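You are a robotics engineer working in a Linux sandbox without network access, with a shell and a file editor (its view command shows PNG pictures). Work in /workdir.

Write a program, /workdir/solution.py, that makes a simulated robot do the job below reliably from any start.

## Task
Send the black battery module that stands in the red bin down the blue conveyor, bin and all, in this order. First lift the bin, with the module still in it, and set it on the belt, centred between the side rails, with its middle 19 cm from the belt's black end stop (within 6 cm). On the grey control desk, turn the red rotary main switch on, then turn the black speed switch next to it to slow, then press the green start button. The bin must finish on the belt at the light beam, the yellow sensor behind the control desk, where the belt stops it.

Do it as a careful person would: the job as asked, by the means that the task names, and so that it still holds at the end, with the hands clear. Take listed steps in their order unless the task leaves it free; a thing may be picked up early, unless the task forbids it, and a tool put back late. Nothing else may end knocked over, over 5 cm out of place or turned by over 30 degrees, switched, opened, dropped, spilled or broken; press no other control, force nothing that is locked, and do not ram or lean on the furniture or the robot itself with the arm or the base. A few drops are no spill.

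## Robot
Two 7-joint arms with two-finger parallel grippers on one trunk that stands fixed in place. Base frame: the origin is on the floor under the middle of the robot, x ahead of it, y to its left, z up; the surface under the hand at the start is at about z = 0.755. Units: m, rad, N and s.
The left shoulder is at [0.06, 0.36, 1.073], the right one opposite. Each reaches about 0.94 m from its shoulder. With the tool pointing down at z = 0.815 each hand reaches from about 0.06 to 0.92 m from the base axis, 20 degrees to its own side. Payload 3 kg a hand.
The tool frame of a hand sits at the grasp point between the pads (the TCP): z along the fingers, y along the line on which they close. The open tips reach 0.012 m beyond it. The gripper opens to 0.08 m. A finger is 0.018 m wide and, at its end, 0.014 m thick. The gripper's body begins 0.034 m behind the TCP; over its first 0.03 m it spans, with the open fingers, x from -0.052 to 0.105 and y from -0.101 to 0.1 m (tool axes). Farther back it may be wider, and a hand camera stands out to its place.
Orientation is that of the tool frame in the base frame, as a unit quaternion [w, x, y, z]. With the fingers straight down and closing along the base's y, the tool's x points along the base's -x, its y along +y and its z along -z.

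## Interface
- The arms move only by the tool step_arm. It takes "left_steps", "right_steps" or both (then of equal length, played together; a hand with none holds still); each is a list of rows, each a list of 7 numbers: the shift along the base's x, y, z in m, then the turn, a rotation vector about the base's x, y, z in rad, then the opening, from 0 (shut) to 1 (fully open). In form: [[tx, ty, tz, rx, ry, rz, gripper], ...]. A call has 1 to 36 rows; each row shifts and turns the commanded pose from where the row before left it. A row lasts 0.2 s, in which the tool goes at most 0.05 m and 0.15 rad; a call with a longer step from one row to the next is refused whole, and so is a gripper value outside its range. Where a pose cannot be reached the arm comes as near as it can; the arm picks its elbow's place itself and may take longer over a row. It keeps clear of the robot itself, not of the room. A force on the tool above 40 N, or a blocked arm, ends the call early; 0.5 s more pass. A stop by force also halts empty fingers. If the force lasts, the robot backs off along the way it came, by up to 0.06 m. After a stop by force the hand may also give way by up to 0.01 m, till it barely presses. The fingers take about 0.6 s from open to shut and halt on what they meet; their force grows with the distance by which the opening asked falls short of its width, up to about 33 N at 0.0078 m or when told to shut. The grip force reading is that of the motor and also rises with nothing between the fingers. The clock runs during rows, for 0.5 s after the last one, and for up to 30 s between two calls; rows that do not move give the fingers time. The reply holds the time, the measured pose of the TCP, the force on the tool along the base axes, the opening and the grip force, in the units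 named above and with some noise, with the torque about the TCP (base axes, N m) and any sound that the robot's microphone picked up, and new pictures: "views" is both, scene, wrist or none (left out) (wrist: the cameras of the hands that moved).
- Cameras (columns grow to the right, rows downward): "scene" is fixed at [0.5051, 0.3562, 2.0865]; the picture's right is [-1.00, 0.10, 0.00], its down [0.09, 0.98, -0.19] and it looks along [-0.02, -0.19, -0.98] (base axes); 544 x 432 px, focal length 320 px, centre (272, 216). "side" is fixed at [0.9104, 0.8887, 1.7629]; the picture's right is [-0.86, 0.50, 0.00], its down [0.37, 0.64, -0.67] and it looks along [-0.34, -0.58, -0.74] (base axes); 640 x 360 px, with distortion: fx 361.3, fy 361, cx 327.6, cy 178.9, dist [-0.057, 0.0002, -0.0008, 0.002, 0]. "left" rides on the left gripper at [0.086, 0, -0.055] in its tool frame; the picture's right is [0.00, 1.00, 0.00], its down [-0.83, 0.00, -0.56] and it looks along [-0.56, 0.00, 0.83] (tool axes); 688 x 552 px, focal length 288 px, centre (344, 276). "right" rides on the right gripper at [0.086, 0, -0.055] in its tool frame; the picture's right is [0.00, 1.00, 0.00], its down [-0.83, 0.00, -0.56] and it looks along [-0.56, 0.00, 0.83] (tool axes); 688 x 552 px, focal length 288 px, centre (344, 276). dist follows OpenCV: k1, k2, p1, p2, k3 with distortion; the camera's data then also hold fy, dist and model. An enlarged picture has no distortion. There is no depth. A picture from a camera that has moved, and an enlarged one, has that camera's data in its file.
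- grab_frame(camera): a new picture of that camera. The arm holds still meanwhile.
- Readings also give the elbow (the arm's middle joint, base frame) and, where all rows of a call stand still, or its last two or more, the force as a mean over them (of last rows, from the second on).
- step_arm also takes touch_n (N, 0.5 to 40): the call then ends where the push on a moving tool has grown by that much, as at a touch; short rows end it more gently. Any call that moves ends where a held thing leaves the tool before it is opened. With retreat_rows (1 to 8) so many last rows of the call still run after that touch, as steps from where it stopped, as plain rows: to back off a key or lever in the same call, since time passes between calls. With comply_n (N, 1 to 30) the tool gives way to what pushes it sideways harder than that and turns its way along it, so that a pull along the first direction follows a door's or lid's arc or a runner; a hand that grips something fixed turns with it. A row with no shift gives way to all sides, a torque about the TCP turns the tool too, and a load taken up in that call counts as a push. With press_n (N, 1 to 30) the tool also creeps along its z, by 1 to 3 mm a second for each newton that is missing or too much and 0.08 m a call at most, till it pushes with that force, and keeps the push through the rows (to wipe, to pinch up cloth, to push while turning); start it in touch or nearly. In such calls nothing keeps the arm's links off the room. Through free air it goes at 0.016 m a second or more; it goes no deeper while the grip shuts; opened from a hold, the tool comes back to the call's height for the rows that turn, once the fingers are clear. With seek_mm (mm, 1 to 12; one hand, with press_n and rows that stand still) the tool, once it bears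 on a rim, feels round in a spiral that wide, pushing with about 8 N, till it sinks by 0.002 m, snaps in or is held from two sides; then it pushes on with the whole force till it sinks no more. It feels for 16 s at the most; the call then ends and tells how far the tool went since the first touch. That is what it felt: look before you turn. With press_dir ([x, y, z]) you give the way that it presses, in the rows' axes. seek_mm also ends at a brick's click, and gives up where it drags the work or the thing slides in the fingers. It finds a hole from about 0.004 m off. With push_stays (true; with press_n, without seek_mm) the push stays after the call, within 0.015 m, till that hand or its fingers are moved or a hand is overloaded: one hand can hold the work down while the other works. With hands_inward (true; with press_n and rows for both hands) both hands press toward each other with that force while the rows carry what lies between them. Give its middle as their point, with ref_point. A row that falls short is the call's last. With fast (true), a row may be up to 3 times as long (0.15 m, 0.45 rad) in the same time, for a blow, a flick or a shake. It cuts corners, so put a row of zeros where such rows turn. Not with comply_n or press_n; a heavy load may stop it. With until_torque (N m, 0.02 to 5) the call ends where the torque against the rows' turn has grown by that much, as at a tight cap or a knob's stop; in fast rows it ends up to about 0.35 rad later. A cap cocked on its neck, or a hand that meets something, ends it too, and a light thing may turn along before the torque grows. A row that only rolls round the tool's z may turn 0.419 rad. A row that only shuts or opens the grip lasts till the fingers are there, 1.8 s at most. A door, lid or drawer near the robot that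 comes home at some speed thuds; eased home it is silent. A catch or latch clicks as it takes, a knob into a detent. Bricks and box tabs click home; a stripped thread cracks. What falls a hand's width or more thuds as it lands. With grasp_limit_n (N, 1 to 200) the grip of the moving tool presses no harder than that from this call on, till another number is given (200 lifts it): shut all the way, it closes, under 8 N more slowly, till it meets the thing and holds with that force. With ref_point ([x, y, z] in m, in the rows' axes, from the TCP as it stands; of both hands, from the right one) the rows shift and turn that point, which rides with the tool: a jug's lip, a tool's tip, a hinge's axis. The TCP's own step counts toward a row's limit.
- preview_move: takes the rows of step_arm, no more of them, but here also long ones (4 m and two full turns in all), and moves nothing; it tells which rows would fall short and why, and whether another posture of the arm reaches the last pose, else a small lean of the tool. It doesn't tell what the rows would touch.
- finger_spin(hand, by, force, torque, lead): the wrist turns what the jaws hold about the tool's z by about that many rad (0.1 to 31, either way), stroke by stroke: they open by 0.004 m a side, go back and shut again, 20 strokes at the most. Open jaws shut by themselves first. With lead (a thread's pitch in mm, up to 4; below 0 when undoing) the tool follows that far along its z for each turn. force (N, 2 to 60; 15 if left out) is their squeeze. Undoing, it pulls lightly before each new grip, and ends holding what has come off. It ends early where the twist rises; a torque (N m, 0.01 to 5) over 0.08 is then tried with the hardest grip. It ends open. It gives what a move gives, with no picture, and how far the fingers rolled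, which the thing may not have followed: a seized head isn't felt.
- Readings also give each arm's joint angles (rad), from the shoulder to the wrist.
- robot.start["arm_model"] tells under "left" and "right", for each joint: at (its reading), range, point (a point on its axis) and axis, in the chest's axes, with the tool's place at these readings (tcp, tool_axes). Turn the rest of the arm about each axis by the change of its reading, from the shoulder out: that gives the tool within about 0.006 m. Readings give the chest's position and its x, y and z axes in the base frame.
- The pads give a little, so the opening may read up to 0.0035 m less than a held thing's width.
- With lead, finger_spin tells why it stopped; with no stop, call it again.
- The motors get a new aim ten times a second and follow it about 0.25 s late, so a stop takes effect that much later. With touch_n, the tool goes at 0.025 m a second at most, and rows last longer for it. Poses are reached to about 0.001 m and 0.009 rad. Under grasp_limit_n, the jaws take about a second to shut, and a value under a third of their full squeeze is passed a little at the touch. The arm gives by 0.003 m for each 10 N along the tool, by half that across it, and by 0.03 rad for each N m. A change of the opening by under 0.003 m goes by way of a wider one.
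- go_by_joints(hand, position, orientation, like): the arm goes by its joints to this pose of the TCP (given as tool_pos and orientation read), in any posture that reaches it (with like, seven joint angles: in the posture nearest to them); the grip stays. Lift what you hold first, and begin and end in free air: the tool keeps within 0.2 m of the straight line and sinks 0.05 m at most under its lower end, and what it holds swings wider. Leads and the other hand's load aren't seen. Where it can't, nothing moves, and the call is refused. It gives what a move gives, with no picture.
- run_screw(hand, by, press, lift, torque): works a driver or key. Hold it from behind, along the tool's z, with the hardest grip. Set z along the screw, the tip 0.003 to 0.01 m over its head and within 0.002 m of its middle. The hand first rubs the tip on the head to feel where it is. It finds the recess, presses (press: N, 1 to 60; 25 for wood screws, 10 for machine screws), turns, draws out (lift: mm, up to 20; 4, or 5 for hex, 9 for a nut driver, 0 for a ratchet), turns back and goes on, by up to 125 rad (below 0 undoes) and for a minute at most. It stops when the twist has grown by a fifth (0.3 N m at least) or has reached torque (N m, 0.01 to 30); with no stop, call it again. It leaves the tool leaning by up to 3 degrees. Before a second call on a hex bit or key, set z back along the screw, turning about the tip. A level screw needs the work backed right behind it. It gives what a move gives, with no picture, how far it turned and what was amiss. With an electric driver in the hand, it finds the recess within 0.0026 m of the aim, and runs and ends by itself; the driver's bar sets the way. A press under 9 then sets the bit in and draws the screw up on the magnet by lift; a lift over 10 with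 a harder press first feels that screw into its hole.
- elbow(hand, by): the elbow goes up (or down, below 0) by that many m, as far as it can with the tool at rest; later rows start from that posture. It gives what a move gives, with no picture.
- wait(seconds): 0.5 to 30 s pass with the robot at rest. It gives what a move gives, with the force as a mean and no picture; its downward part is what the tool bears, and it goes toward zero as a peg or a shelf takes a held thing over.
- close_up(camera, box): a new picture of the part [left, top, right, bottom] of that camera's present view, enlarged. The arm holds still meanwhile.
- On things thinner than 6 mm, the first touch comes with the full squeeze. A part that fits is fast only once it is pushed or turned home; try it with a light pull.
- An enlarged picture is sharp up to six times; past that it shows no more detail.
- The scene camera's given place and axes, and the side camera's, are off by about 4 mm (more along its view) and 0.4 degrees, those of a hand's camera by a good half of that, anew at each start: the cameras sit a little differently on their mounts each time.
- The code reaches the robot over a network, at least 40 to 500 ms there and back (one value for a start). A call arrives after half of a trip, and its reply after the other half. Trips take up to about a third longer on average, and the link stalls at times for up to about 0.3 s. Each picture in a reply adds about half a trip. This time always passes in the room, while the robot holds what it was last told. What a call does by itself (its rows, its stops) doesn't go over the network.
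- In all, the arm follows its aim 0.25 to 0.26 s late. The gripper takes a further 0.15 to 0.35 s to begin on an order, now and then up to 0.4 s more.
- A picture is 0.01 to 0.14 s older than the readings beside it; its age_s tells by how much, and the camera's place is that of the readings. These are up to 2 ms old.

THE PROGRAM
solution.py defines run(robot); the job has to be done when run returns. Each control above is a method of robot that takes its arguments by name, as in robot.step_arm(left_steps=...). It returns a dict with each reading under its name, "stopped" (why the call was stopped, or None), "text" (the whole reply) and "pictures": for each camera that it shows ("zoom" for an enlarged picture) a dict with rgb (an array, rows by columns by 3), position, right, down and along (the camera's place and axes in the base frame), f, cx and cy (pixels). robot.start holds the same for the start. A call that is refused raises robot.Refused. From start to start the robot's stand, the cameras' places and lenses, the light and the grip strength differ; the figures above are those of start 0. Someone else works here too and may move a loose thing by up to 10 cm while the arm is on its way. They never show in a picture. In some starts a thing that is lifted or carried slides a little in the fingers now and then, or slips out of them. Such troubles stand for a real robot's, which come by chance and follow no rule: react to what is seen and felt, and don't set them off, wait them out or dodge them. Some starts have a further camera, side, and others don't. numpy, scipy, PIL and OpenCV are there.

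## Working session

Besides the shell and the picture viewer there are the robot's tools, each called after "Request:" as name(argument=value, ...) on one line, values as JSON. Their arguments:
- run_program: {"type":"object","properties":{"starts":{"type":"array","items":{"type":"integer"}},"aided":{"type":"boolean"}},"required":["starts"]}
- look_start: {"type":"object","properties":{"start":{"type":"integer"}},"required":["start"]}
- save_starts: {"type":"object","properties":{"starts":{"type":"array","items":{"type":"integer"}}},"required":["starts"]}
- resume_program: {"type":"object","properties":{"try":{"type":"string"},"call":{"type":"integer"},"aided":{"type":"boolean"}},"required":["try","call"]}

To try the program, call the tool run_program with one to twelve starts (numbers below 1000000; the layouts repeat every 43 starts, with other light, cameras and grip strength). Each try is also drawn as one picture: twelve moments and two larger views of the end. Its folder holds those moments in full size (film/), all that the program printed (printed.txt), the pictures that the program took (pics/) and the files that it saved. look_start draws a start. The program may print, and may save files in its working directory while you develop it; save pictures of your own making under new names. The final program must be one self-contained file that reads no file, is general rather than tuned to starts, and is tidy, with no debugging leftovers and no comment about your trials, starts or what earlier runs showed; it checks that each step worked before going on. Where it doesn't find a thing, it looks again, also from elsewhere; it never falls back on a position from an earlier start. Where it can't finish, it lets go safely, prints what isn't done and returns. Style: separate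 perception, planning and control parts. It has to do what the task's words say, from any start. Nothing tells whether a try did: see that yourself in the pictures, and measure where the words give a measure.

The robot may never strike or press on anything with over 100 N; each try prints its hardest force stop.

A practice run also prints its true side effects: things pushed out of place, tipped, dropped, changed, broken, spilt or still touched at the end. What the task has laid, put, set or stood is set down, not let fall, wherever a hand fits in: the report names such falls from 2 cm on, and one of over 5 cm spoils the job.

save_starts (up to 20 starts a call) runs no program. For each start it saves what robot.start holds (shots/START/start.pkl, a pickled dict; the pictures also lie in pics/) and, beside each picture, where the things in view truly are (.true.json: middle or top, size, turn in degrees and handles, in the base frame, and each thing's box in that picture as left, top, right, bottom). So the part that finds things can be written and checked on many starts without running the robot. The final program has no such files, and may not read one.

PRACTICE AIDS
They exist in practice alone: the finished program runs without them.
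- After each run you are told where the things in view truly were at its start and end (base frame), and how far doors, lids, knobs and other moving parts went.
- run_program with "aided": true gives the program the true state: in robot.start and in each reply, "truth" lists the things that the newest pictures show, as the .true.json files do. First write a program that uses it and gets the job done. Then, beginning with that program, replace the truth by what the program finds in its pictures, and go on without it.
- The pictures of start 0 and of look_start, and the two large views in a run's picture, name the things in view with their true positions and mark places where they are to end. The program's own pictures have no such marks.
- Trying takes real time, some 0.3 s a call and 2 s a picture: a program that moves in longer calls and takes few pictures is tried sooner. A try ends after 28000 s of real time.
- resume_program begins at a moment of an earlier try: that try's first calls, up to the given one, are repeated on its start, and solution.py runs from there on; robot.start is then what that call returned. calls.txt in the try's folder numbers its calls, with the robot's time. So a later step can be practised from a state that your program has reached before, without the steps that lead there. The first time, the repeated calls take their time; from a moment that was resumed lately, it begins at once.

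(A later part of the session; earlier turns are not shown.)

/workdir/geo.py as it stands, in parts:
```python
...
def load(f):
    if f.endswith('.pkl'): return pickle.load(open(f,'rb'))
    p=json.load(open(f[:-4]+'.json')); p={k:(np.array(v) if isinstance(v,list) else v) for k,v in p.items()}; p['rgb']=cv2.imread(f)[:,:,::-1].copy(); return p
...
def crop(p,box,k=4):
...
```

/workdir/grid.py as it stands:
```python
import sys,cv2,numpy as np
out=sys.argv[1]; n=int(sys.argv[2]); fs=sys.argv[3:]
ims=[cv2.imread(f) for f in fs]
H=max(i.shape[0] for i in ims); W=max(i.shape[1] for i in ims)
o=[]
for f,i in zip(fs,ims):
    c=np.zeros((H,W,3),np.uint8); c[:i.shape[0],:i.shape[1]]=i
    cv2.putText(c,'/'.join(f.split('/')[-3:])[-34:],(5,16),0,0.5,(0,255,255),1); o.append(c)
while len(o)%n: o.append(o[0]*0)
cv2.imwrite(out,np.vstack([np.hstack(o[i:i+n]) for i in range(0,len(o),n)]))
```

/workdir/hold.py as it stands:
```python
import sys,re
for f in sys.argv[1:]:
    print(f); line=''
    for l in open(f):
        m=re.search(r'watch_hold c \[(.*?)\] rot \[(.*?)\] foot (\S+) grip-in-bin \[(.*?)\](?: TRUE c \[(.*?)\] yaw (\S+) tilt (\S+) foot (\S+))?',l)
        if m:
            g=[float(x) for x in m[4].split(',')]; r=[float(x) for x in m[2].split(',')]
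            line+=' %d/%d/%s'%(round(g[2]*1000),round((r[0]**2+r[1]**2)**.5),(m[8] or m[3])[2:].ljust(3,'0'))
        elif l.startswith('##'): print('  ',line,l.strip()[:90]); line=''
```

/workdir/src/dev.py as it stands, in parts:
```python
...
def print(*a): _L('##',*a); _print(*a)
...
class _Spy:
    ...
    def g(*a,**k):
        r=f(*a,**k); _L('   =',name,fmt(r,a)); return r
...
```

Request:
run_program(starts=[7,8,9,10,11,12,13,14], aided=true)

```text
start 7: the program ran to its end; ended at 108 s after 97 calls; force stops 0; side effects: bench module tipped; bench module was pushed out of place; picture: runs/016_start7/film.png
truly, at the start (base frame, m): reject bin middle [0.58, 0.7, 0.831], turned 0.0 degrees; conveyor loading spot top [0.835, 0.28, 0.76], turned -90.0 degrees; bench main switch middle [0.505, -0.44, 0.769], turned to -45.0 degrees (shut -45.0, open 45.0); belt speed switch middle [0.505, -0.37, 0.769], turned to 45.0 degrees (shut -45.0, open 45.0); belt start button middle [0.505, -0.16, 0.765], slid to -0.0 (shut 0.0, open 0.004); conveyor light beam top [0.835, -0.32, 0.76], turned -90.0 degrees; bench emergency stop middle [0.6, -0.42, 0.789], slid to 0.0 (shut 0.0, open 0.008); belt direction switch middle [0.505, -0.295, 0.769], turned to 45.0 degrees (shut -45.0, open 45.0); belt stop button middle [0.505, -0.22, 0.765], slid to -0.0 (shut 0.0, open 0.004); test button middle [0.525, 0.0, 0.75], slid to -0.0 (shut 0.0, open 0.004); rag middle [0.62, 0.36, 0.708], its own corners [[0.557, 0.424, 0.706], [0.556, 0.418, 0.708], [0.56, 0.418, 0.709], [0.563, 0.422, 0.711]], 27% lying open
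truly, at the end (base frame, m): reject bin middle [0.821, 0.55, 0.845], turned 2.0 degrees; conveyor loading spot top [0.835, 0.28, 0.76], turned -90.0 degrees; bench main switch middle [0.505, -0.44, 0.769], turned to -45.0 degrees (shut -45.0, open 45.0); belt speed switch middle [0.505, -0.37, 0.769], turned to 45.0 degrees (shut -45.0, open 45.0); belt start button middle [0.505, -0.16, 0.765], slid to -0.0 (shut 0.0, open 0.004); conveyor light beam top [0.835, -0.32, 0.76], turned -90.0 degrees; bench emergency stop middle [0.6, -0.42, 0.789], slid to 0.0 (shut 0.0, open 0.008); belt direction switch middle [0.505, -0.295, 0.769], turned to 45.0 degrees (shut -45.0, open 45.0); belt stop button middle [0.505, -0.22, 0.765], slid to -0.0 (shut 0.0, open 0.004); battery module middle [0.8, 0.288, 0.803], turned 42.0 degrees; small wooden pallet middle [0.65, 0.751, 0.738], turned -90.0 degrees
truly, parts that move: bench main switch turns from -45 (shut) to 45 (open) degrees: -45 at the start, -45 to -45 on the way, -45 at the end; belt speed switch turns from -45 (shut) to 45 (open) degrees: 45 at the start, 45 to 45 on the way, 45 at the end; belt start button slides from 0 (shut) to 4 (open) mm: -0 at the start, -0 to -0 on the way, -0 at the end; bench emergency stop slides from 0 (shut) to 8 (open) mm: 0 at the start, 0 to 0 on the way, 0 at the end; belt direction switch turns from -45 (shut) to 45 (open) degrees: 45 at the start, 45 to 45 on the way, 45 at the end; belt stop button slides from 0 (shut) to 4 (open) mm: -0 at the start, -0 to -0 on the way, -0 at the end; test button slides from 0 (shut) to 4 (open) mm: -0 at the start, -0 to -0 on the way, -0 at the end; charger switch turns from -45 (shut) to 45 (open) degrees: -45 at the start, -45 to -45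 on the way, -45 at the end
Trying again: the bin doesn't stand at the loading place.
Trying again: the module wasn't seen standing in the bin.
Trying again: the module wasn't seen standing in the bin.
Trying again: the module wasn't seen standing in the bin.
Trying again: the module wasn't seen standing in the bin.
Trying again: the module wasn't seen standing in the bin.
Trying again: the module wasn't seen standing in the bin.
Stopped: the module wasn't seen standing in the bin. Not done: set the bin on the belt; turn the main switch on; turn the speed switch to slow; send the bin to the light beam.

start 8: the program ran to its end; ended at 152 s after 114 calls; force stops 0; side effects: none; picture: runs/016_start8/film.png
truly, at the start (base frame, m): reject bin middle [0.58, 0.65, 0.831], turned 0.0 degrees; conveyor loading spot top [0.835, 0.23, 0.76], turned -90.0 degrees; bench main switch middle [0.505, -0.49, 0.769], turned to -45.0 degrees (shut -45.0, open 45.0); belt speed switch middle [0.505, -0.42, 0.769], turned to 45.0 degrees (shut -45.0, open 45.0); belt start button middle [0.505, -0.21, 0.765], slid to -0.0 (shut 0.0, open 0.004); conveyor light beam top [0.835, -0.37, 0.76], turned -90.0 degrees; belt direction switch middle [0.505, -0.345, 0.769], turned to 45.0 degrees (shut -45.0, open 45.0); belt stop button middle [0.505, -0.27, 0.765], slid to -0.0 (shut 0.0, open 0.004); bench emergency stop middle [0.6, -0.47, 0.789], slid to 0.0 (shut 0.0, open 0.008); test button middle [0.525, -0.05, 0.75], slid to -0.0 (shut 0.0, open 0.004)
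truly, at the end (base frame, m): reject bin middle [0.832, -0.307, 0.82], turned 1.0 degrees; conveyor loading spot top [0.835, 0.23, 0.76], turned -90.0 degrees; bench main switch middle [0.505, -0.49, 0.769], turned to 45.0 degrees (shut -45.0, open 45.0); belt speed switch middle [0.505, -0.42, 0.769], turned to -44.4 degrees (shut -45.0, open 45.0); belt start button middle [0.505, -0.21, 0.765], slid to -0.0 (shut 0.0, open 0.004); conveyor light beam top [0.835, -0.37, 0.76], turned -90.0 degrees; test button middle [0.525, -0.05, 0.75], slid to -0.0 (shut 0.0, open 0.004); sprung contact pin middle [0.56, 0.085, 0.739], slid to -0.0 (shut 0.0, open 0.003); bench emergency stop middle [0.6, -0.47, 0.789], slid to 0.0 (shut 0.0, open 0.008); belt direction switch middle [0.505, -0.345, 0.769], turned to 45.0 degrees (shut -45.0, open 45.0); belt stop button middle [0.505, -0.27, 0.765], slid to -0.0 (shut 0.0, open 0.004); battery module middle [0.831, -0.237, 0.844], turned -89.0 degrees
truly, parts that move: bench main switch turns from -45 (shut) to 45 (open) degrees: -45 at the start, -45 to 45 on the way, 45 at the end; belt speed switch turns from -45 (shut) to 45 (open) degrees: 45 at the start, -44.4 to 45 on the way, -44.4 at the end; belt start button slides from 0 (shut) to 4 (open) mm: -0 at the start, -0 to 3.1 on the way, -0 at the end; belt direction switch turns from -45 (shut) to 45 (open) degrees: 45 at the start, 45 to 45 on the way, 45 at the end; belt stop button slides from 0 (shut) to 4 (open) mm: -0 at the start, -0 to -0 on the way, -0 at the end; bench emergency stop slides from 0 (shut) to 8 (open) mm: 0 at the start, 0 to 0 on the way, 0 at the end; test button slides from 0 (shut) to 4 (open) mm: -0 at the start, -0 to -0 on the way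, -0 at the end; sprung contact pin slides from 0 (shut) to 3 (open) mm: -0 at the start, -0 to -0 on the way, -0 at the end
Done: the bin stands on the belt at the light beam.

start 9: the program ran to its end; ended at 168 s after 113 calls; force stops 0; side effects: none; picture: runs/016_start9/film.png
truly, at the start (base frame, m): reject bin middle [0.58, 0.6, 0.831], turned 0.0 degrees; conveyor loading spot top [0.835, 0.18, 0.76], turned -90.0 degrees; bench main switch middle [0.505, -0.54, 0.769], turned to -45.0 degrees (shut -45.0, open 45.0); belt speed switch middle [0.505, -0.47, 0.769], turned to 45.0 degrees (shut -45.0, open 45.0); belt start button middle [0.505, -0.26, 0.765], slid to -0.0 (shut 0.0, open 0.004); conveyor light beam top [0.835, -0.42, 0.76], turned -90.0 degrees; battery module middle [0.58, 0.67, 0.855], turned -90.0 degrees; belt direction switch middle [0.505, -0.395, 0.769], turned to 45.0 degrees (shut -45.0, open 45.0); bench emergency stop middle [0.6, -0.52, 0.789], slid to 0.0 (shut 0.0, open 0.008); belt stop button middle [0.505, -0.32, 0.765], slid to -0.0 (shut 0.0, open 0.004); small wooden pallet middle [0.65, 0.65, 0.738], turned -90.0 degrees
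truly, at the end (base frame, m): reject bin middle [0.834, -0.357, 0.82], turned 1.0 degrees; conveyor loading spot top [0.835, 0.18, 0.76], turned -90.0 degrees; bench main switch middle [0.505, -0.54, 0.769], turned to 45.0 degrees (shut -45.0, open 45.0); belt speed switch middle [0.505, -0.47, 0.769], turned to -44.4 degrees (shut -45.0, open 45.0); belt start button middle [0.505, -0.26, 0.765], slid to -0.0 (shut 0.0, open 0.004); conveyor light beam top [0.835, -0.42, 0.76], turned -90.0 degrees; small wooden pallet middle [0.65, 0.65, 0.738], turned -90.0 degrees; bench emergency stop middle [0.6, -0.52, 0.789], slid to 0.0 (shut 0.0, open 0.008); belt direction switch middle [0.505, -0.395, 0.769], turned to 45.0 degrees (shut -45.0, open 45.0); belt stop button middle [0.505, -0.32, 0.765], slid to -0.0 (shut 0.0, open 0.004); battery module middle [0.832, -0.287, 0.844], turned -89.0 degrees
truly, parts that move: bench main switch turns from -45 (shut) to 45 (open) degrees: -45 at the start, -45 to 45 on the way, 45 at the end; belt speed switch turns from -45 (shut) to 45 (open) degrees: 45 at the start, -44.4 to 45 on the way, -44.4 at the end; belt start button slides from 0 (shut) to 4 (open) mm: -0 at the start, -0 to 3.2 on the way, -0 at the end; belt direction switch turns from -45 (shut) to 45 (open) degrees: 45 at the start, 45 to 45 on the way, 45 at the end; bench emergency stop slides from 0 (shut) to 8 (open) mm: 0 at the start, 0 to 0 on the way, 0 at the end; belt stop button slides from 0 (shut) to 4 (open) mm: -0 at the start, -0 to -0 on the way, -0 at the end; test button slides from 0 (shut) to 4 (open) mm: -0 at the start, -0 to -0 on the way, -0 at the end; sprung contact pin slides from 0 (shut) to 3 (open) mm: -0 at the start, -0 to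 -0 on the way, -0 at the end
Done: the bin stands on the belt at the light beam.

start 10: the program ran to its end; ended at 150 s after 111 calls; force stops 0; side effects: none; picture: runs/016_start10/film.png
truly, at the start (base frame, m): reject bin middle [0.58, 0.7, 0.831], turned 0.0 degrees; conveyor loading spot top [0.835, 0.28, 0.76], turned -90.0 degrees; bench main switch middle [0.505, -0.44, 0.769], turned to -45.0 degrees (shut -45.0, open 45.0); belt speed switch middle [0.505, -0.37, 0.769], turned to 45.0 degrees (shut -45.0, open 45.0); belt start button middle [0.505, -0.16, 0.765], slid to -0.0 (shut 0.0, open 0.004); conveyor light beam top [0.835, -0.32, 0.76], turned -90.0 degrees; battery module middle [0.58, 0.77, 0.855], turned -90.0 degrees; belt direction switch middle [0.505, -0.295, 0.769], turned to 45.0 degrees (shut -45.0, open 45.0); bench emergency stop middle [0.6, -0.42, 0.789], slid to 0.0 (shut 0.0, open 0.008); belt stop button middle [0.505, -0.22, 0.765], slid to -0.0 (shut 0.0, open 0.004)
truly, at the end (base frame, m): reject bin middle [0.835, -0.257, 0.82], turned 0.0 degrees; conveyor loading spot top [0.835, 0.28, 0.76], turned -90.0 degrees; bench main switch middle [0.505, -0.44, 0.769], turned to 45.0 degrees (shut -45.0, open 45.0); belt speed switch middle [0.505, -0.37, 0.769], turned to -44.6 degrees (shut -45.0, open 45.0); belt start button middle [0.505, -0.16, 0.765], slid to -0.0 (shut 0.0, open 0.004); conveyor light beam top [0.835, -0.32, 0.76], turned -90.0 degrees; bench emergency stop middle [0.6, -0.42, 0.789], slid to 0.0 (shut 0.0, open 0.008); belt direction switch middle [0.505, -0.295, 0.769], turned to 45.0 degrees (shut -45.0, open 45.0); belt stop button middle [0.505, -0.22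, 0.765], slid to -0.0 (shut 0.0, open 0.004); battery module middle [0.835, -0.187, 0.844], turned -90.0 degrees
truly, parts that move: bench main switch turns from -45 (shut) to 45 (open) degrees: -45 at the start, -45 to 45 on the way, 45 at the end; belt speed switch turns from -45 (shut) to 45 (open) degrees: 45 at the start, -44.6 to 45 on the way, -44.6 at the end; belt start button slides from 0 (shut) to 4 (open) mm: -0 at the start, -0 to 3 on the way, -0 at the end; belt direction switch turns from -45 (shut) to 45 (open) degrees: 45 at the start, 45 to 45 on the way, 45 at the end; bench emergency stop slides from 0 (shut) to 8 (open) mm: 0 at the start, 0 to 0 on the way, 0 at the end; belt stop button slides from 0 (shut) to 4 (open) mm: -0 at the start, -0 to -0 on the way, -0 at the end; test button slides from 0 (shut) to 4 (open) mm: -0 at the start, -0 to -0 on the way, -0 at the end; sprung contact pin slides from 0 (shut) to 3 (open) mm: -0 at the start, -0 to -0 on the way, -0 at the end
Done: the bin stands on the belt at the light beam.

start 11: the program ran to its end; ended at 263 s after 167 calls; force stops 0; side effects: none; picture: runs/016_start11/film.png
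truly, at the start (base frame, m): reject bin middle [0.58, 0.65, 0.831], turned 0.0 degrees; conveyor loading spot top [0.835, 0.23, 0.76], turned -90.0 degrees; bench main switch middle [0.505, -0.49, 0.769], turned to -45.0 degrees (shut -45.0, open 45.0); belt speed switch middle [0.505, -0.42, 0.769], turned to 45.0 degrees (shut -45.0, open 45.0); belt start button middle [0.505, -0.21, 0.765], slid to -0.0 (shut 0.0, open 0.004); conveyor light beam top [0.835, -0.37, 0.76], turned -90.0 degrees; bench emergency stop middle [0.6, -0.47, 0.789], slid to 0.0 (shut 0.0, open 0.008); belt direction switch middle [0.505, -0.345, 0.769], turned to 45.0 degrees (shut -45.0, open 45.0); battery module middle [0.58, 0.72, 0.855], turned -90.0 degrees; belt stop button middle [0.505, -0.27, 0.765], slid to -0.0 (shut 0.0, open 0.004)
truly, at the end (base frame, m): reject bin middle [0.835, -0.306, 0.82], turned 1.0 degrees; conveyor loading spot top [0.835, 0.23, 0.76], turned -90.0 degrees; bench main switch middle [0.505, -0.49, 0.769], turned to 45.0 degrees (shut -45.0, open 45.0); belt speed switch middle [0.505, -0.42, 0.769], turned to -44.3 degrees (shut -45.0, open 45.0); belt start button middle [0.505, -0.21, 0.765], slid to -0.0 (shut 0.0, open 0.004); conveyor light beam top [0.835, -0.37, 0.76], turned -90.0 degrees; bench emergency stop middle [0.6, -0.47, 0.789], slid to 0.0 (shut 0.0, open 0.008); belt direction switch middle [0.505, -0.345, 0.769], turned to 45.0 degrees (shut -45.0, open 45.0); belt stop button middle [0.505, -0.27, 0.765], slid to -0.0 (shut 0.0, open 0.004); battery module middle [0.835, -0.234, 0.844], turned -95.0 degrees
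truly, parts that move: bench main switch turns from -45 (shut) to 45 (open) degrees: -45 at the start, -45 to 45 on the way, 45 at the end; belt speed switch turns from -45 (shut) to 45 (open) degrees: 45 at the start, -44.3 to 45 on the way, -44.3 at the end; belt start button slides from 0 (shut) to 4 (open) mm: -0 at the start, -0 to 3.2 on the way, -0 at the end; bench emergency stop slides from 0 (shut) to 8 (open) mm: 0 at the start, 0 to 0 on the way, 0 at the end; belt direction switch turns from -45 (shut) to 45 (open) degrees: 45 at the start, 45 to 45 on the way, 45 at the end; belt stop button slides from 0 (shut) to 4 (open) mm: -0 at the start, -0 to -0 on the way, -0 at the end; charger switch turns from -45 (shut) to 45 (open) degrees: -45 at the start, -45 to -45 on the way, -45 at the end; kitchen scale tare button slides from 0 (shut) to 2 (open) mm: -0 at the start, -0 to -0 on the way, -0 at the end
Trying again: the bin slid in the fingers.
Trying again: the bin slid in the fingers.
Done: the bin stands on the belt at the light beam.

start 12: the program ran to its end; ended at 210 s after 111 calls; force stops 0; side effects: none; picture: runs/016_start12/film.png
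truly, at the start (base frame, m): reject bin middle [0.58, 0.6, 0.831], turned 0.0 degrees; conveyor loading spot top [0.835, 0.18, 0.76], turned -90.0 degrees; bench main switch middle [0.505, -0.54, 0.769], turned to -45.0 degrees (shut -45.0, open 45.0); belt speed switch middle [0.505, -0.47, 0.769], turned to 45.0 degrees (shut -45.0, open 45.0); belt start button middle [0.505, -0.26, 0.765], slid to -0.0 (shut 0.0, open 0.004); conveyor light beam top [0.835, -0.42, 0.76], turned -90.0 degrees; belt direction switch middle [0.505, -0.395, 0.769], turned to 45.0 degrees (shut -45.0, open 45.0); battery module middle [0.58, 0.67, 0.855], turned -90.0 degrees; belt stop button middle [0.505, -0.32, 0.765], slid to -0.0 (shut 0.0, open 0.004); bench emergency stop middle [0.6, -0.52, 0.789], slid to 0.0 (shut 0.0, open 0.008); small wooden pallet middle [0.65, 0.65, 0.738], turned -90.0 degrees
truly, at the end (base frame, m): reject bin middle [0.835, -0.357, 0.82], turned 1.0 degrees; conveyor loading spot top [0.835, 0.18, 0.76], turned -90.0 degrees; bench main switch middle [0.505, -0.54, 0.769], turned to 45.0 degrees (shut -45.0, open 45.0); belt speed switch middle [0.505, -0.47, 0.769], turned to -44.5 degrees (shut -45.0, open 45.0); belt start button middle [0.505, -0.26, 0.765], slid to -0.0 (shut 0.0, open 0.004); conveyor light beam top [0.835, -0.42, 0.76], turned -90.0 degrees; bench emergency stop middle [0.6, -0.52, 0.789], slid to 0.0 (shut 0.0, open 0.008); belt direction switch middle [0.505, -0.395, 0.769], turned to 45.0 degrees (shut -45.0, open 45.0); belt stop button middle [0.505, -0.32, 0.765], slid to -0.0 (shut 0.0, open 0.004); small wooden pallet middle [0.65, 0.65, 0.738], turned -90.0 degrees; battery module middle [0.834, -0.287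, 0.844], turned -89.0 degrees
truly, parts that move: bench main switch turns from -45 (shut) to 45 (open) degrees: -45 at the start, -45 to 45 on the way, 45 at the end; belt speed switch turns from -45 (shut) to 45 (open) degrees: 45 at the start, -44.5 to 45 on the way, -44.5 at the end; belt start button slides from 0 (shut) to 4 (open) mm: -0 at the start, -0 to 3.1 on the way, -0 at the end; belt direction switch turns from -45 (shut) to 45 (open) degrees: 45 at the start, 45 to 45 on the way, 45 at the end; belt stop button slides from 0 (shut) to 4 (open) mm: -0 at the start, -0 to -0 on the way, -0 at the end; bench emergency stop slides from 0 (shut) to 8 (open) mm: 0 at the start, 0 to 0 on the way, 0 at the end; test button slides from 0 (shut) to 4 (open) mm: -0 at the start, -0 to -0 on the way, -0 at the end; sprung contact pin slides from 0 (shut) to 3 (open) mm: -0 at the start, -0 to -0 on the way, -0 at the end
Done: the bin stands on the belt at the light beam.

start 13: the program ran to its end; ended at 194 s after 138 calls; force stops 0; side effects: none; picture: runs/016_start13/film.png
truly, at the start (base frame, m): reject bin middle [0.58, 0.7, 0.831], turned 0.0 degrees; conveyor loading spot top [0.835, 0.28, 0.76], turned -90.0 degrees; bench main switch middle [0.505, -0.44, 0.769], turned to -45.0 degrees (shut -45.0, open 45.0); belt speed switch middle [0.505, -0.37, 0.769], turned to 45.0 degrees (shut -45.0, open 45.0); belt start button middle [0.505, -0.16, 0.765], slid to -0.0 (shut 0.0, open 0.004); conveyor light beam top [0.835, -0.32, 0.76], turned -90.0 degrees; belt direction switch middle [0.505, -0.295, 0.769], turned to 45.0 degrees (shut -45.0, open 45.0); belt stop button middle [0.505, -0.22, 0.765], slid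 to -0.0 (shut 0.0, open 0.004); test button middle [0.525, 0.0, 0.75], slid to -0.0 (shut 0.0, open 0.004); bench emergency stop middle [0.6, -0.42, 0.789], slid to 0.0 (shut 0.0, open 0.008); rag middle [0.62, 0.36, 0.708], its own corners [[0.557, 0.424, 0.706], [0.556, 0.418, 0.708], [0.56, 0.418, 0.709], [0.563, 0.422, 0.711]], 27% lying open
truly, at the end (base frame, m): reject bin middle [0.837, -0.257, 0.82], turned 1.0 degrees; conveyor loading spot top [0.835, 0.28, 0.76], turned -90.0 degrees; bench main switch middle [0.505, -0.44, 0.769], turned to 45.0 degrees (shut -45.0, open 45.0); belt speed switch middle [0.505, -0.37, 0.769], turned to -44.4 degrees (shut -45.0, open 45.0); belt start button middle [0.505, -0.16, 0.765], slid to -0.0 (shut 0.0, open 0.004); conveyor light beam top [0.835, -0.32, 0.76], turned -90.0 degrees; sprung contact pin middle [0.56, 0.135, 0.739], slid to -0.0 (shut 0.0, open 0.003); test button middle [0.525, 0.0, 0.75], slid to -0.0 (shut 0.0, open 0.004); bench emergency stop middle [0.6, -0.42, 0.789], slid to 0.0 (shut 0.0, open 0.008); belt direction switch middle [0.505, -0.295, 0.769], turned to 45.0 degrees (shut -45.0, open 45.0); rag middle [0.62, 0.36, 0.708], its own corners [[0.557, 0.424, 0.706], [0.556, 0.418, 0.708], [0.56, 0.418, 0.709], [0.563, 0.422, 0.711]], 27% lying open; belt stop button middle [0.505, -0.22, 0.765], slid to -0.0 (shut 0.0, open 0.004); battery module middle [0.839, -0.186, 0.844], turned -90.0 degrees
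truly, parts that move: bench main switch turns from -45 (shut) to 45 (open) degrees: -45 at the start, -45 to 45 on the way, 45 at the end; belt speed switch turns from -45 (shut) to 45 (open) degrees: 45 at the start, -44.4 to 45 on the way, -44.4 at the end; belt start button slides from 0 (shut) to 4 (open) mm: -0 at the start, -0 to 3.1 on the way, -0 at the end; belt direction switch turns from -45 (shut) to 45 (open) degrees: 45 at the start, 45 to 45 on the way, 45 at the end; belt stop button slides from 0 (shut) to 4 (open) mm: -0 at the start, -0 to -0 on the way, -0 at the end; test button slides from 0 (shut) to 4 (open) mm: -0 at the start, -0 to -0 on the way, -0 at the end; bench emergency stop slides from 0 (shut) to 8 (open) mm: 0 at the start, 0 to 0 on the way, 0 at the end; charger switch turns from -45 (shut) to 45 (open) degrees: -45 at the start, -45 to -45 on the way, -45 at the end
Trying again: the bin slid in the fingers.
Done: the bin stands on the belt at the light beam.

start 14: the program ran to its end; ended at 95 s after 79 calls; force stops 1, the hardest at 40 N; side effects: bench module tipped; reject bin tipped; picture: runs/016_start14/film.png
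truly, at the start (base frame, m): reject bin middle [0.58, 0.65, 0.831], turned 0.0 degrees; conveyor loading spot top [0.835, 0.23, 0.76], turned -90.0 degrees; bench main switch middle [0.505, -0.49, 0.769], turned to -45.0 degrees (shut -45.0, open 45.0); belt speed switch middle [0.505, -0.42, 0.769], turned to 45.0 degrees (shut -45.0, open 45.0); belt start button middle [0.505, -0.21, 0.765], slid to -0.0 (shut 0.0, open 0.004); conveyor light beam top [0.835, -0.37, 0.76], turned -90.0 degrees; battery module middle [0.58, 0.72, 0.855], turned -90.0 degrees; belt direction switch middle [0.505, -0.345, 0.769], turned to 45.0 degrees (shut -45.0, open 45.0); belt stop button middle [0.505, -0.27, 0.765], slid to -0.0 (shut 0.0, open 0.004); bench emergency stop middle [0.6, -0.47, 0.789], slid to 0.0 (shut 0.0, open 0.008); small wooden pallet middle [0.65, 0.7, 0.738], turned -90.0 degrees; rag middle [0.62, 0.31, 0.708], its own corners [[0.557, 0.374, 0.706], [0.556, 0.368, 0.708], [0.56, 0.368, 0.709], [0.563, 0.372, 0.711]], 27% lying open
truly, at the end (base frame, m): reject bin middle [0.946, 0.603, 0.788], turned 0.0 degrees; conveyor loading spot top [0.835, 0.23, 0.76], turned -90.0 degrees; bench main switch middle [0.505, -0.49, 0.769], turned to -45.0 degrees (shut -45.0, open 45.0); belt speed switch middle [0.505, -0.42, 0.769], turned to 45.0 degrees (shut -45.0, open 45.0); belt start button middle [0.505, -0.21, 0.765], slid to -0.0 (shut 0.0, open 0.004); conveyor light beam top [0.835, -0.37, 0.76], turned -90.0 degrees; battery module middle [1.019, 0.51, 0.75], turned -94.0 degrees; belt direction switch middle [0.505, -0.345, 0.769], turned to 45.0 degrees (shut -45.0, open 45.0); belt stop button middle [0.505, -0.27, 0.765], slid to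 -0.0 (shut 0.0, open 0.004); bench emergency stop middle [0.6, -0.47, 0.789], slid to 0.0 (shut 0.0, open 0.008); small wooden pallet middle [0.65, 0.7, 0.738], turned -90.0 degrees
truly, parts that move: bench main switch turns from -45 (shut) to 45 (open) degrees: -45 at the start, -45 to -45 on the way, -45 at the end; belt speed switch turns from -45 (shut) to 45 (open) degrees: 45 at the start, 45 to 45 on the way, 45 at the end; belt start button slides from 0 (shut) to 4 (open) mm: -0 at the start, -0 to -0 on the way, -0 at the end; belt direction switch turns from -45 (shut) to 45 (open) degrees: 45 at the start, 45 to 45 on the way, 45 at the end; belt stop button slides from 0 (shut) to 4 (open) mm: -0 at the start, -0 to -0 on the way, -0 at the end; bench emergency stop slides from 0 (shut) to 8 (open) mm: 0 at the start, 0 to 0 on the way, 0 at the end
Trying again: the left hand didn't get to [0.97 0.6  1.  ].
Trying again: the left hand didn't get to [0.96 0.61 1.  ].
Trying again: the left hand didn't get to [0.96 0.61 1.  ].
Trying again: the left hand didn't get to [0.96 0.61 1.  ].
Trying again: the left hand didn't get to [0.96 0.61 1.  ].
Trying again: the left hand didn't get to [0.96 0.61 1.  ].
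Trying again: the left hand didn't get to [0.96 0.61 1.  ].
Stopped: the left hand didn't get to [0.96 0.61 1.  ]. Not done: set the bin on the belt; turn the main switch on; turn the speed switch to slow; send the bin to the light beam.
```

```bash
cd /workdir; python hold.py runs/016_start*/log.txt; echo; sed -n '/plan_grasp/,$p' runs/016_start7/log.txt | sed -n '7,52p' | cut -c1-250
```

```text
runs/016_start10/log.txt
    86/1/771 86/2/793 86/0/792 87/0/793 87/1/793 86/0/793 85/0/793 86/0/791 86/1/790 87/0/792 87/0/792 86/0/795 86/0/793 88/1/792 87/1/790 91/2/786 91/0/794 ## Done: the bin stands on the belt at the light beam.
runs/016_start11/log.txt
    87/1/771 87/2/795 87/1/795 87/0/792 102/0/771 118/2/771 118/6/770 ## Trying again: the bin slid in the fingers.
    86/1/771 87/2/795 86/1/794 101/1/771 112/2/780 ## Trying again: the bin slid in the fingers.
    86/0/771 86/2/794 87/0/795 87/0/794 87/0/794 86/1/795 86/1/792 86/0/793 87/0/794 86/0/792 87/0/795 87/0/794 87/0/794 87/0/794 86/1/792 88/1/791 89/0/794 ## Done: the bin stands on the belt at the light beam.
runs/016_start12/log.txt
    86/1/771 86/3/791 86/0/792 87/0/793 87/0/793 87/0/792 86/0/793 86/0/791 87/0/792 87/0/792 87/0/792 87/0/792 87/0/793 86/1/793 86/0/792 89/1/792 90/0/793 ## Done: the bin stands on the belt at the light beam.
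runs/016_start13/log.txt
    85/2/771 84/3/790 85/0/792 96/4/771 114/0/771 ## Trying again: the bin slid in the fingers.
    86/2/771 85/3/791 85/1/791 85/0/797 85/0/792 85/0/795 85/0/793 85/0/793 85/0/791 86/0/793 85/0/792 84/1/795 86/1/793 85/1/793 84/2/793 87/1/792 88/0/795 ## Done: the bin stands on the belt at the light beam.
runs/016_start14/log.txt
    88/1/771 89/2/792 88/0/795 89/0/794 89/0/792 89/1/793 87/1/793 87/1/792 89/3/785 89/0/752 ## Trying again: the left hand didn't get to [0.97 0.6  1.  ].
    ## Trying again: the left hand didn't get to [0.96 0.61 1.  ].
    ## Trying again: the left hand didn't get to [0.96 0.61 1.  ].
    ## Trying again: the left hand didn't get to [0.96 0.61 1.  ].
    ## Trying again: the left hand didn't get to [0.96 0.61 1.  ].
    ## Trying again: the left hand didn't get to [0.96 0.61 1.  ].
    ## Trying again: the left hand didn't get to [0.96 0.61 1.  ].
    ## Stopped: the left hand didn't get to [0.96 0.61 1.  ]. Not done: set the bin on the bel
runs/016_start7/log.txt
    82/2/771 83/2/786 82/1/792 82/0/793 83/0/792 82/1/793 81/1/789 81/1/789 83/2/785 83/1/754 83/0/750 83/0/750 83/1/768 83/1/783 83/1/787 83/1/757 83/0/758 ## Trying again: the bin doesn't stand at the loading place.
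    ## Trying again: the module wasn't seen standing in the bin.
    ## Trying again: the module wasn't seen standing in the bin.
    ## Trying again: the module wasn't seen standing in the bin.
    ## Trying again: the module wasn't seen standing in the bin.
    ## Trying again: the module wasn't seen standing in the bin.
    ## Trying again: the module wasn't seen standing in the bin.
    ## Stopped: the module wasn't seen standing in the bin. Not done: set the bin on the belt;
runs/016_start8/log.txt
    83/2/771 83/4/791 83/1/792 83/1/793 83/0/791 83/1/791 84/1/793 82/1/793 82/1/790 83/2/789 84/1/794 84/1/793 84/1/791 82/1/791 81/1/791 86/2/788 86/1/792 ## Done: the bin stands on the belt at the light beam.
runs/016_start9/log.txt
    85/2/771 86/3/792 86/1/793 86/0/790 86/0/794 86/0/794 86/0/793 86/0/793 86/0/795 86/0/793 85/1/794 86/0/793 86/1/793 86/0/794 84/0/792 88/1/792 88/0/794 ## Done: the bin stands on the belt at the light beam.

14 step l t 17.2 p [0.4932, 0.7267, 0.9304] F [0.1, -0.3, 0.8] M [-0.01, 0.0, 0.03] gap 0.0479 0.1  
15 pic left
   = measure_bin c [0.5774, 0.7015, 0.8358] rot [0.0, 0.0, -0.2] foot 0.776 TRUE c [0.58, 0.7, 0.831] yaw 0.0 tilt 0 foot 0.771 mod [0.58, 0.77, 0.855]
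   = plan_grasp [0.4935 0.7278 0.8628]
16 step l t 18.5 p [0.4932, 0.7278, 0.9229] F [0.3, -1.5, 1.5] M [-0.03, 0.0, 0.0] gap 0.0479 0.1  
17 step l t 22.4 p [0.4936, 0.7301, 0.8561] F [-1.9, 0.6, 0.8] M [-0.04, -0.05, -0.04] gap 0.0479 0.0 {'touch_n': 4} stopped in row 15 (left hand): the force on the tool changed by as much as was asked; the commanded 
18 step l t 24.4 p [0.4909, 0.7291, 0.8584] F [-0.3, 0.9, 8.1] M [0.22, 0.8, 0.31] gap 0.0109 22.6  
19 pic left
   = watch_hold c [0.5728, 0.7009, 0.839] rot [-0.3, -1.8, -1.2] foot 0.776 grip-in-bin [-0.0818, 0.0263, 0.0822] TRUE c [0.575, 0.699, 0.834] yaw -1.0 tilt 2 foot 0.771 mod [0.575, 0.769, 0.858]
20 step l t 27.1 p [0.4907, 0.7252, 0.8743] F [0.7, 0.0, -8.2] M [-0.12, 0.87, 0.01] gap 0.011 23.2  
21 pic left
   = watch_hold c [0.5707, 0.6971, 0.8547] rot [-0.2, -2.0, -2.2] foot 0.791 grip-in-bin [-0.0803, 0.0249, 0.0826] TRUE c [0.573, 0.695, 0.85] yaw -2.0 tilt 2 foot 0.786 mod [0.574, 0.765, 0.874]
22 step l t 28.9 p [0.4964, 0.7288, 0.8808] F [-0.1, -0.4, -10.7] M [-0.13, 0.83, -0.02] gap 0.011 22.9  
23 pic left
   = watch_hold c [0.5772, 0.7013, 0.859] rot [0.4, -0.4, -0.4] foot 0.798 grip-in-bin [-0.0808, 0.0271, 0.0822] TRUE c [0.58, 0.701, 0.853] yaw 0.0 tilt 0 foot 0.792 mod [0.58, 0.77, 0.878]
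24 step l t 30.9 p [0.5486, 0.7296, 0.8816] F [0.5, -0.1, -10.2] M [-0.13, 0.84, 0.02] gap 0.0111 23.1  
25 pic left
   = watch_hold c [0.6306, 0.7034, 0.8592] rot [-0.3, 0.2, -0.1] foot 0.798 grip-in-bin [-0.0821, 0.0259, 0.0822] TRUE c [0.633, 0.702, 0.854] yaw 0.0 tilt 0 foot 0.793 mod [0.633, 0.772, 0.878]
26 step l t 33.4 p [0.6023, 0.7286, 0.8821] F [1.2, -0.8, -9.0] M [-0.15, 0.86, 0.04] gap 0.0111 23.0  
27 pic left
   = watch_hold c [0.6835, 0.7016, 0.8589] rot [0.0, 0.4, -0.6] foot 0.798 grip-in-bin [-0.0816, 0.0261, 0.0827] TRUE c [0.686, 0.7, 0.854] yaw 0.0 tilt 0 foot 0.792 mod [0.686, 0.77, 0.878]
28 step l t 35.2 p [0.6511, 0.7274, 0.8806] F [-0.5, 0.4, -10.1] M [-0.16, 0.83, -0.01] gap 0.0111 22.8  
29 pic left
   = watch_hold c [0.7338, 0.7012, 0.8587] rot [-0.7, 0.3, 0.0] foot 0.797 grip-in-bin [-0.0828, 0.0259, 0.0817] TRUE c [0.736, 0.699, 0.853] yaw 0.0 tilt 0 foot 0.793 mod [0.735, 0.769, 0.877]
30 step l t 37.7 p [0.7015, 0.7274, 0.8796] F [0.1, -1.6, -10.3] M [-0.16, 0.85, 0.03] gap 0.0111 22.7  
31 pic left
   = watch_hold c [0.7837, 0.7023, 0.8581] rot [0.1, 0.5, -0.5] foot 0.797 grip-in-bin [-0.0826, 0.0244, 0.0808] TRUE c [0.786, 0.7, 0.852] yaw 0.0 tilt 1 foot 0.789 mod [0.785, 0.769, 0.877]
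32 step l t 39.5 p [0.7018, 0.691, 0.8795] F [-0.4, -0.1, -10.1] M [-0.17, 0.83, 0.0] gap 0.0111 22.9  
33 pic left
   = watch_hold c [0.7839, 0.6644, 0.859] rot [0.6, -0.3, -0.2] foot 0.797 grip-in-bin [-0.0821, 0.0265, 0.0807] TRUE c [0.787, 0.663, 0.853] yaw 0.0 tilt 1 foot 0.789 mod [0.786, 0.733, 0.878]
34 step l t 41.5 p [0.7195, 0.6565, 0.8809] F [-0.2, 11.5, -5.6] M [0.14, 0.82, 0.01] gap 0.0118 23.0  
35 pic left
   = watch_hold c [0.8014, 0.6318, 0.856] rot [1.5, 1.0, -0.0] foot 0.791 grip-in-bin [-0.0824, 0.0254, 0.0828] TRUE c [0.803, 0.63, 0.851] yaw 0.0 tilt 2 foot 0.785 mod [0.803, 0.699, 0.878]
36 step l t 43.3 p [0.738, 0.6096, 0.8899] F [-1.1, 22.1, 5.3] M [0.13, 0.56, -0.34] gap 0.0131 22.8  
37 pic left
   = watch_hold c [0.8201, 0.5836, 0.8667] rot [-0.4, 0.4, -0.3] foot 0.805 grip-in-bin [-0.0824, 0.0254, 0.0828] TRUE c [0.821, 0.619, 0.858] yaw 2.0 tilt 18 foot 0.754 mod [0.825, 0.666, 0.898]
38 step l t 44.9 p [0.7472, 0.5624, 0.8864] F [1.2, 13.2, 14.7] M [0.27, 0.82, -0.17] gap 0.0124 23.1  
39 pic left
   = watch_hold c [0.8297, 0.5369, 0.864] rot [0.3, -0.4, -0.2] foot 0.803 grip-in-bin [-0.0824, 0.0254, 0.0828] TRUE c [0.829, 0.605, 0.879] yaw 2.0 tilt 33 foot 0.75 mod [0.857, 0.487, 0.852]
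40 step l t 46.4 p [0.7491, 0.5356, 0.8845] F [-5.5, 17.2, 22.7] M [0.23, 0.42, 0.07] gap 0.0112 23.0  
41 pic left
   = watch_hold c [0.8318, 0.5111, 0.862] rot [0.2, -0.2, 0.5] foot 0.801 grip-in-bin [-0.0824, 0.0254, 0.0828] TRUE c [0.83, 0.595, 0.893] yaw 3.0 tilt 43 foot 0.75 mod [0.821, 0.449, 0.832]
42 step l t 48.5 p [0.755, 0.4708, 0.8792] F [1.9, 6.0, 16.9] M [0.73, 0.07, 0.1] gap 0.0115 22.8  
43 pic left
   = watch_hold c [0.8374, 0.4446, 0.8574] rot [0.4, -0.8, -0.7] foot 0.795 grip-in-bin [-0.0824, 0.0254, 0.0828] TRUE c [0.834, 0.544, 0.924] yaw 3.0 tilt 69 foot 0.768 mod [0.836, 0.434, 0.824]
44 step l t 50.2 p [0.7496, 0.4215, 0.8721] F [-1.5, 3.1, 4.0] M [0.6, 0.43, 0.17] gap 0.0109 22.5  
```

View /workdir/runs/016_start7/film.png

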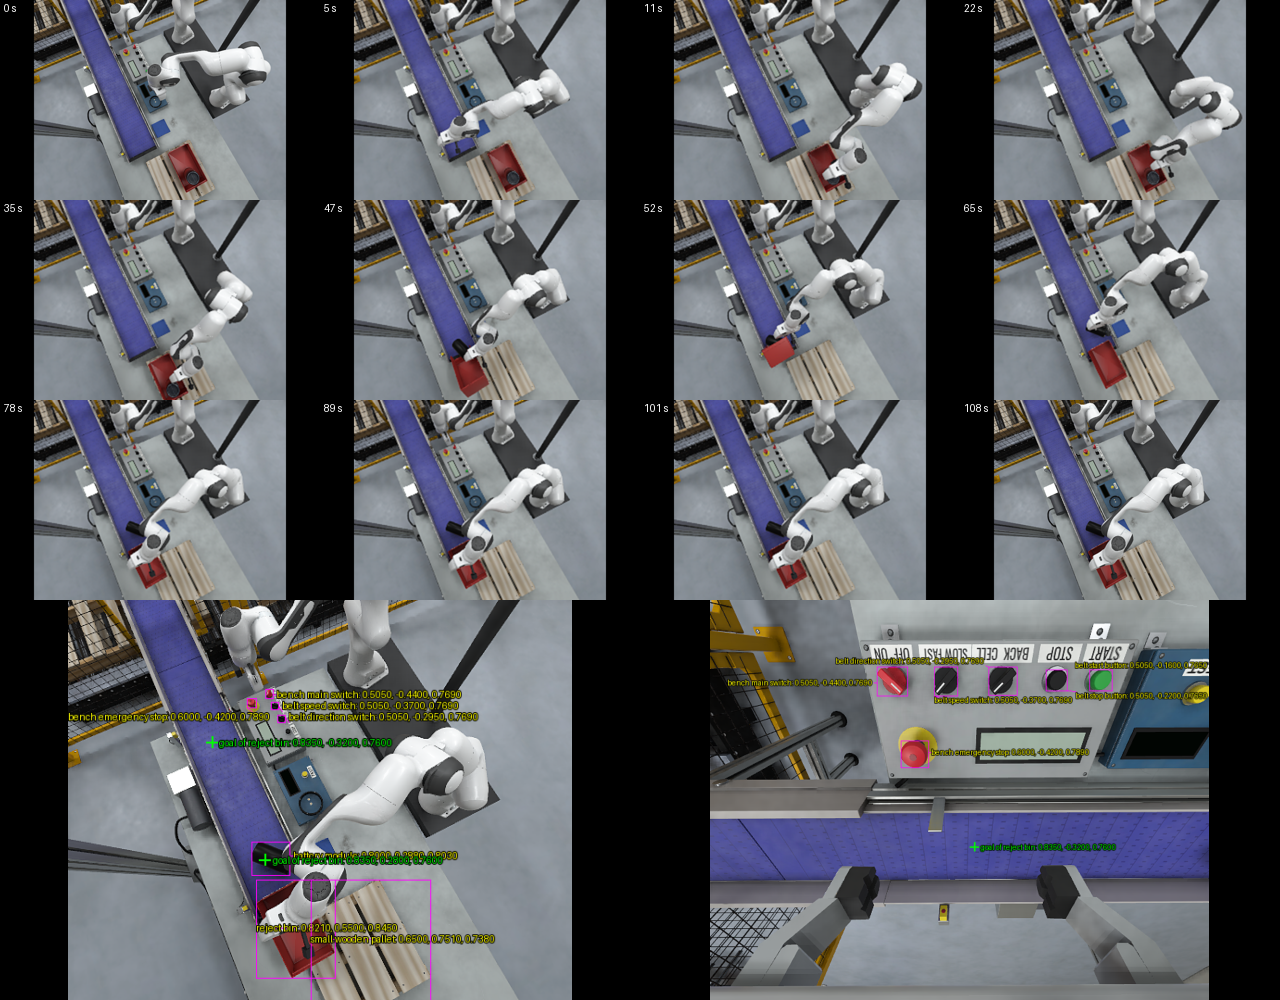

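```bash
cd /workdir; grep measure_belt runs/016_start*/log.txt; sed -n '/plan_grasp/,$p' runs/016_start14/log.txt | sed -n '28,58p' | cut -c1-250
```

```text
runs/016_start10/log.txt:   = measure_belt [0.8362, 0.4775, 0.7553] rot [0.0, 0.0, 0.2] hw 0.1161
runs/016_start11/log.txt:   = measure_belt [0.8379, 0.4267, 0.7562] rot [0.0, 0.0, -0.0] hw 0.1154
runs/016_start12/log.txt:   = measure_belt [0.8354, 0.3743, 0.7545] rot [0.0, 0.0, -0.1] hw 0.1169
runs/016_start13/log.txt:   = measure_belt [0.8343, 0.474, 0.7573] rot [0.0, 0.0, 0.2] hw 0.1158
runs/016_start14/log.txt:   = measure_belt [0.8369, 0.4234, 0.7532] rot [0.0, 0.0, 0.2] hw 0.1156
runs/016_start7/log.txt:   = measure_belt [0.8339, 0.4772, 0.758] rot [0.0, 0.0, -0.2] hw 0.1165
runs/016_start8/log.txt:   = measure_belt [0.8315, 0.4277, 0.7584] rot [0.0, 0.0, 0.1] hw 0.1161
runs/016_start9/log.txt:   = measure_belt [0.8309, 0.3768, 0.7567] rot [0.0, 0.0, -0.1] hw 0.1165
28 step l t 36.4 p [0.6469, 0.6696, 0.8827] F [0.0, -0.4, -9.4] M [-0.27, 0.86, -0.01] gap 0.0112 22.0  
29 pic left
   = watch_hold c [0.7329, 0.6456, 0.8531] rot [-0.2, 0.6, -0.1] foot 0.792 grip-in-bin [-0.0863, 0.0237, 0.0888] TRUE c [0.731, 0.649, 0.854] yaw 0.0 tilt 0 foot 0.793 mod [0.731, 0.719, 0.879]
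30 step l t 38.2 p [0.7005, 0.6686, 0.8825] F [0.2, 0.0, -10.0] M [-0.27, 0.82, 0.0] gap 0.0112 22.3  
31 pic left
   = watch_hold c [0.7867, 0.6466, 0.8547] rot [0.0, 0.6, -0.1] foot 0.794 grip-in-bin [-0.0866, 0.0219, 0.0868] TRUE c [0.785, 0.649, 0.855] yaw 0.0 tilt 1 foot 0.793 mod [0.785, 0.719, 0.88]
32 step l t 39.9 p [0.7003, 0.6367, 0.8807] F [-0.6, -0.5, -8.9] M [-0.26, 0.84, -0.01] gap 0.0112 22.4  
33 pic left
   = watch_hold c [0.787, 0.6155, 0.8535] rot [-0.7, 0.1, 0.4] foot 0.792 grip-in-bin [-0.0866, 0.0215, 0.0873] TRUE c [0.785, 0.618, 0.855] yaw 1.0 tilt 1 foot 0.792 mod [0.784, 0.687, 0.879]
34 step l t 41.9 p [0.7169, 0.5971, 0.8827] F [-0.2, 12.1, -5.7] M [0.0, 0.79, 0.05] gap 0.0124 21.9  
35 pic left
   = watch_hold c [0.8026, 0.5761, 0.8511] rot [2.4, 0.8, 0.5] foot 0.784 grip-in-bin [-0.086, 0.023, 0.0894] TRUE c [0.801, 0.58, 0.853] yaw 1.0 tilt 3 foot 0.785 mod [0.8, 0.648, 0.881]
36 step l t 43.7 p [0.7355, 0.5526, 0.8929] F [-2.8, 20.8, 8.7] M [0.14, 0.54, -0.22] gap 0.0132 22.4  
37 pic left
   = watch_hold c [0.8214, 0.53, 0.8629] rot [0.1, 0.4, 0.2] foot 0.802 grip-in-bin [-0.086, 0.023, 0.0894] TRUE c [0.82, 0.563, 0.865] yaw 0.0 tilt 24 foot 0.752 mod [0.857, 0.463, 0.852]
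38 step l t 45.3 p [0.7421, 0.5249, 0.8936] F [-0.6, -1.6, -6.9] M [-0.11, 0.66, -0.26] gap 0.0119 21.9  stopped in row 3 (left hand): the force on the tool passed its limit at 40 N (the readings are from 
39 step l t 46.6 p [0.7404, 0.5261, 0.8932] F [-0.5, -1.1, -4.6] M [-0.15, 0.68, -0.22] gap 0.0115 22.3 {'touch_n': 8} stopped in row 3 (left hand): the force on the tool changed by as much as was asked; the commanded p
40 wait l t 47.8 p [0.7403, 0.5257, 0.8933] F [-0.2, 0.4, -2.9] M [-0.13, 0.72, -0.24] gap 0.0115 21.7 {'seconds': 0.5} 
41 step l t 49.3 p [0.7407, 0.5262, 0.8927] F [-1.0, 1.4, -0.7] M [-0.16, 0.66, -0.29] gap 0.0115 22.7  
42 step l t 50.8 p [0.741, 0.5267, 0.8916] F [-1.5, 2.2, 2.2] M [-0.22, 0.64, -0.27] gap 0.0115 21.9  
43 step l t 53.6 p [0.7404, 0.5258, 0.8925] F [0.7, 0.2, -0.1] M [0.03, -0.02, 0.0] gap 0.0481 0.2  
44 step l t 56.1 p [0.7401, 0.5261, 0.9971] F [-1.2, 0.2, 0.3] M [0.0, 0.02, -0.02] gap 0.0476 0.1  
45 step l t 57.0 p [0.7404, 0.5263, 1.006] F [-0.2, 0.3, 0.8] M [-0.01, -0.02, -0.01] gap 0.0476 0.1  
46 step l t 58.2 p [0.7955, 0.5668, 1.0843] F [-0.3, -0.8, 0.2] M [0.0, 0.02, 0.02] gap 0.0476 0.1  
47 pic left
   = measure_bin c [0.9649, 0.6113, 0.7641] rot [-1.5, -9.7, -0.9] foot 0.688 TRUE c [0.946, 0.603, 0.788] yaw 0.0 tilt 89 foot 0.702 mod [1.019, 0.51, 0.75]
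48 step l t 60.5 p [0.9244, 0.5934, 1.0295] F [-0.5, 0.0, -0.1] M [0.05, 0.02, 0.05] gap 0.0476 0.1  
## Trying again: the left hand didn't get to [0.97 0.6  1.  ].
49 step l t 62.0 p [0.9246, 0.5932, 1.0294] F [-0.6, 0.0, -1.2] M [0.01, 0.0, -0.03] gap 0.0476 0.1  
50 pic left
   = measure_bin c [0.9641, 0.6231, 0.7271] rot [-0.0, 0.0, -0.1] foot 0.667 TRUE c [0.946, 0.603, 0.788] yaw 0.0 tilt 89 foot 0.702 mod [1.019, 0.51, 0.75]
```

```bash
cd /workdir; ls runs/016_start7/pics | grep png | head -24 | tr '\n' ' '; python grid.py pics/g.png 2 runs/016_start7/pics/00[36]_left.png; python -c "
import cv2;print(cv2.imread('/workdir/pics/g.png').shape)"
```

```text
000_left.png 000_right.png 000_scene.png 000_side.png 001_scene.png 003_left.png 006_left.png 007_scene.png 011_left.png 013_left.png 015_left.png 018_left.png 023_left.png 025_left.png 028_left.png 030_left.png 032_left.png 035_left.png 037_left.png 039_left.png 042_left.png 044_left.png 046_left.png 048_left.png (552, 1376, 3)
```

View /workdir/pics/g.png

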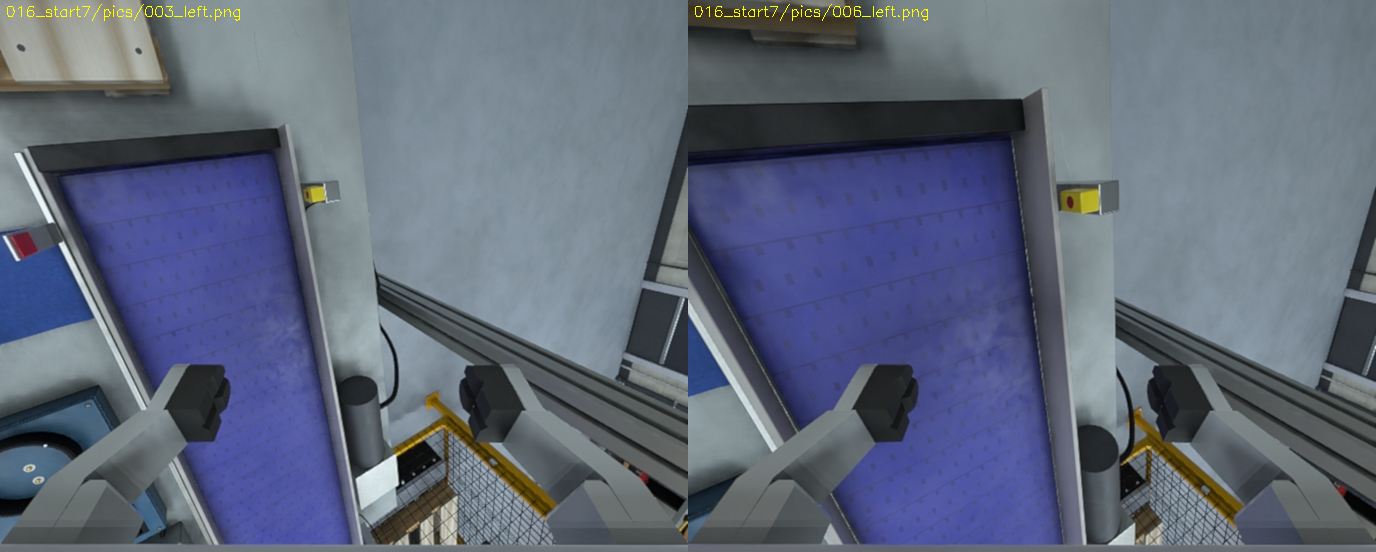

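```bash
cd /workdir; python - <<'E'
import geo,cv2,numpy as np
a=geo.load('runs/016_start7/pics/003_left.png'); b=geo.load('runs/016_start7/pics/006_left.png')
A=geo.crop(a,(250,110,330,180),8); B=geo.crop(b,(300,75,380,145),8)
cv2.imwrite('pics/g.png',np.hstack([A,B]))
E
```

```text
(no output)
```

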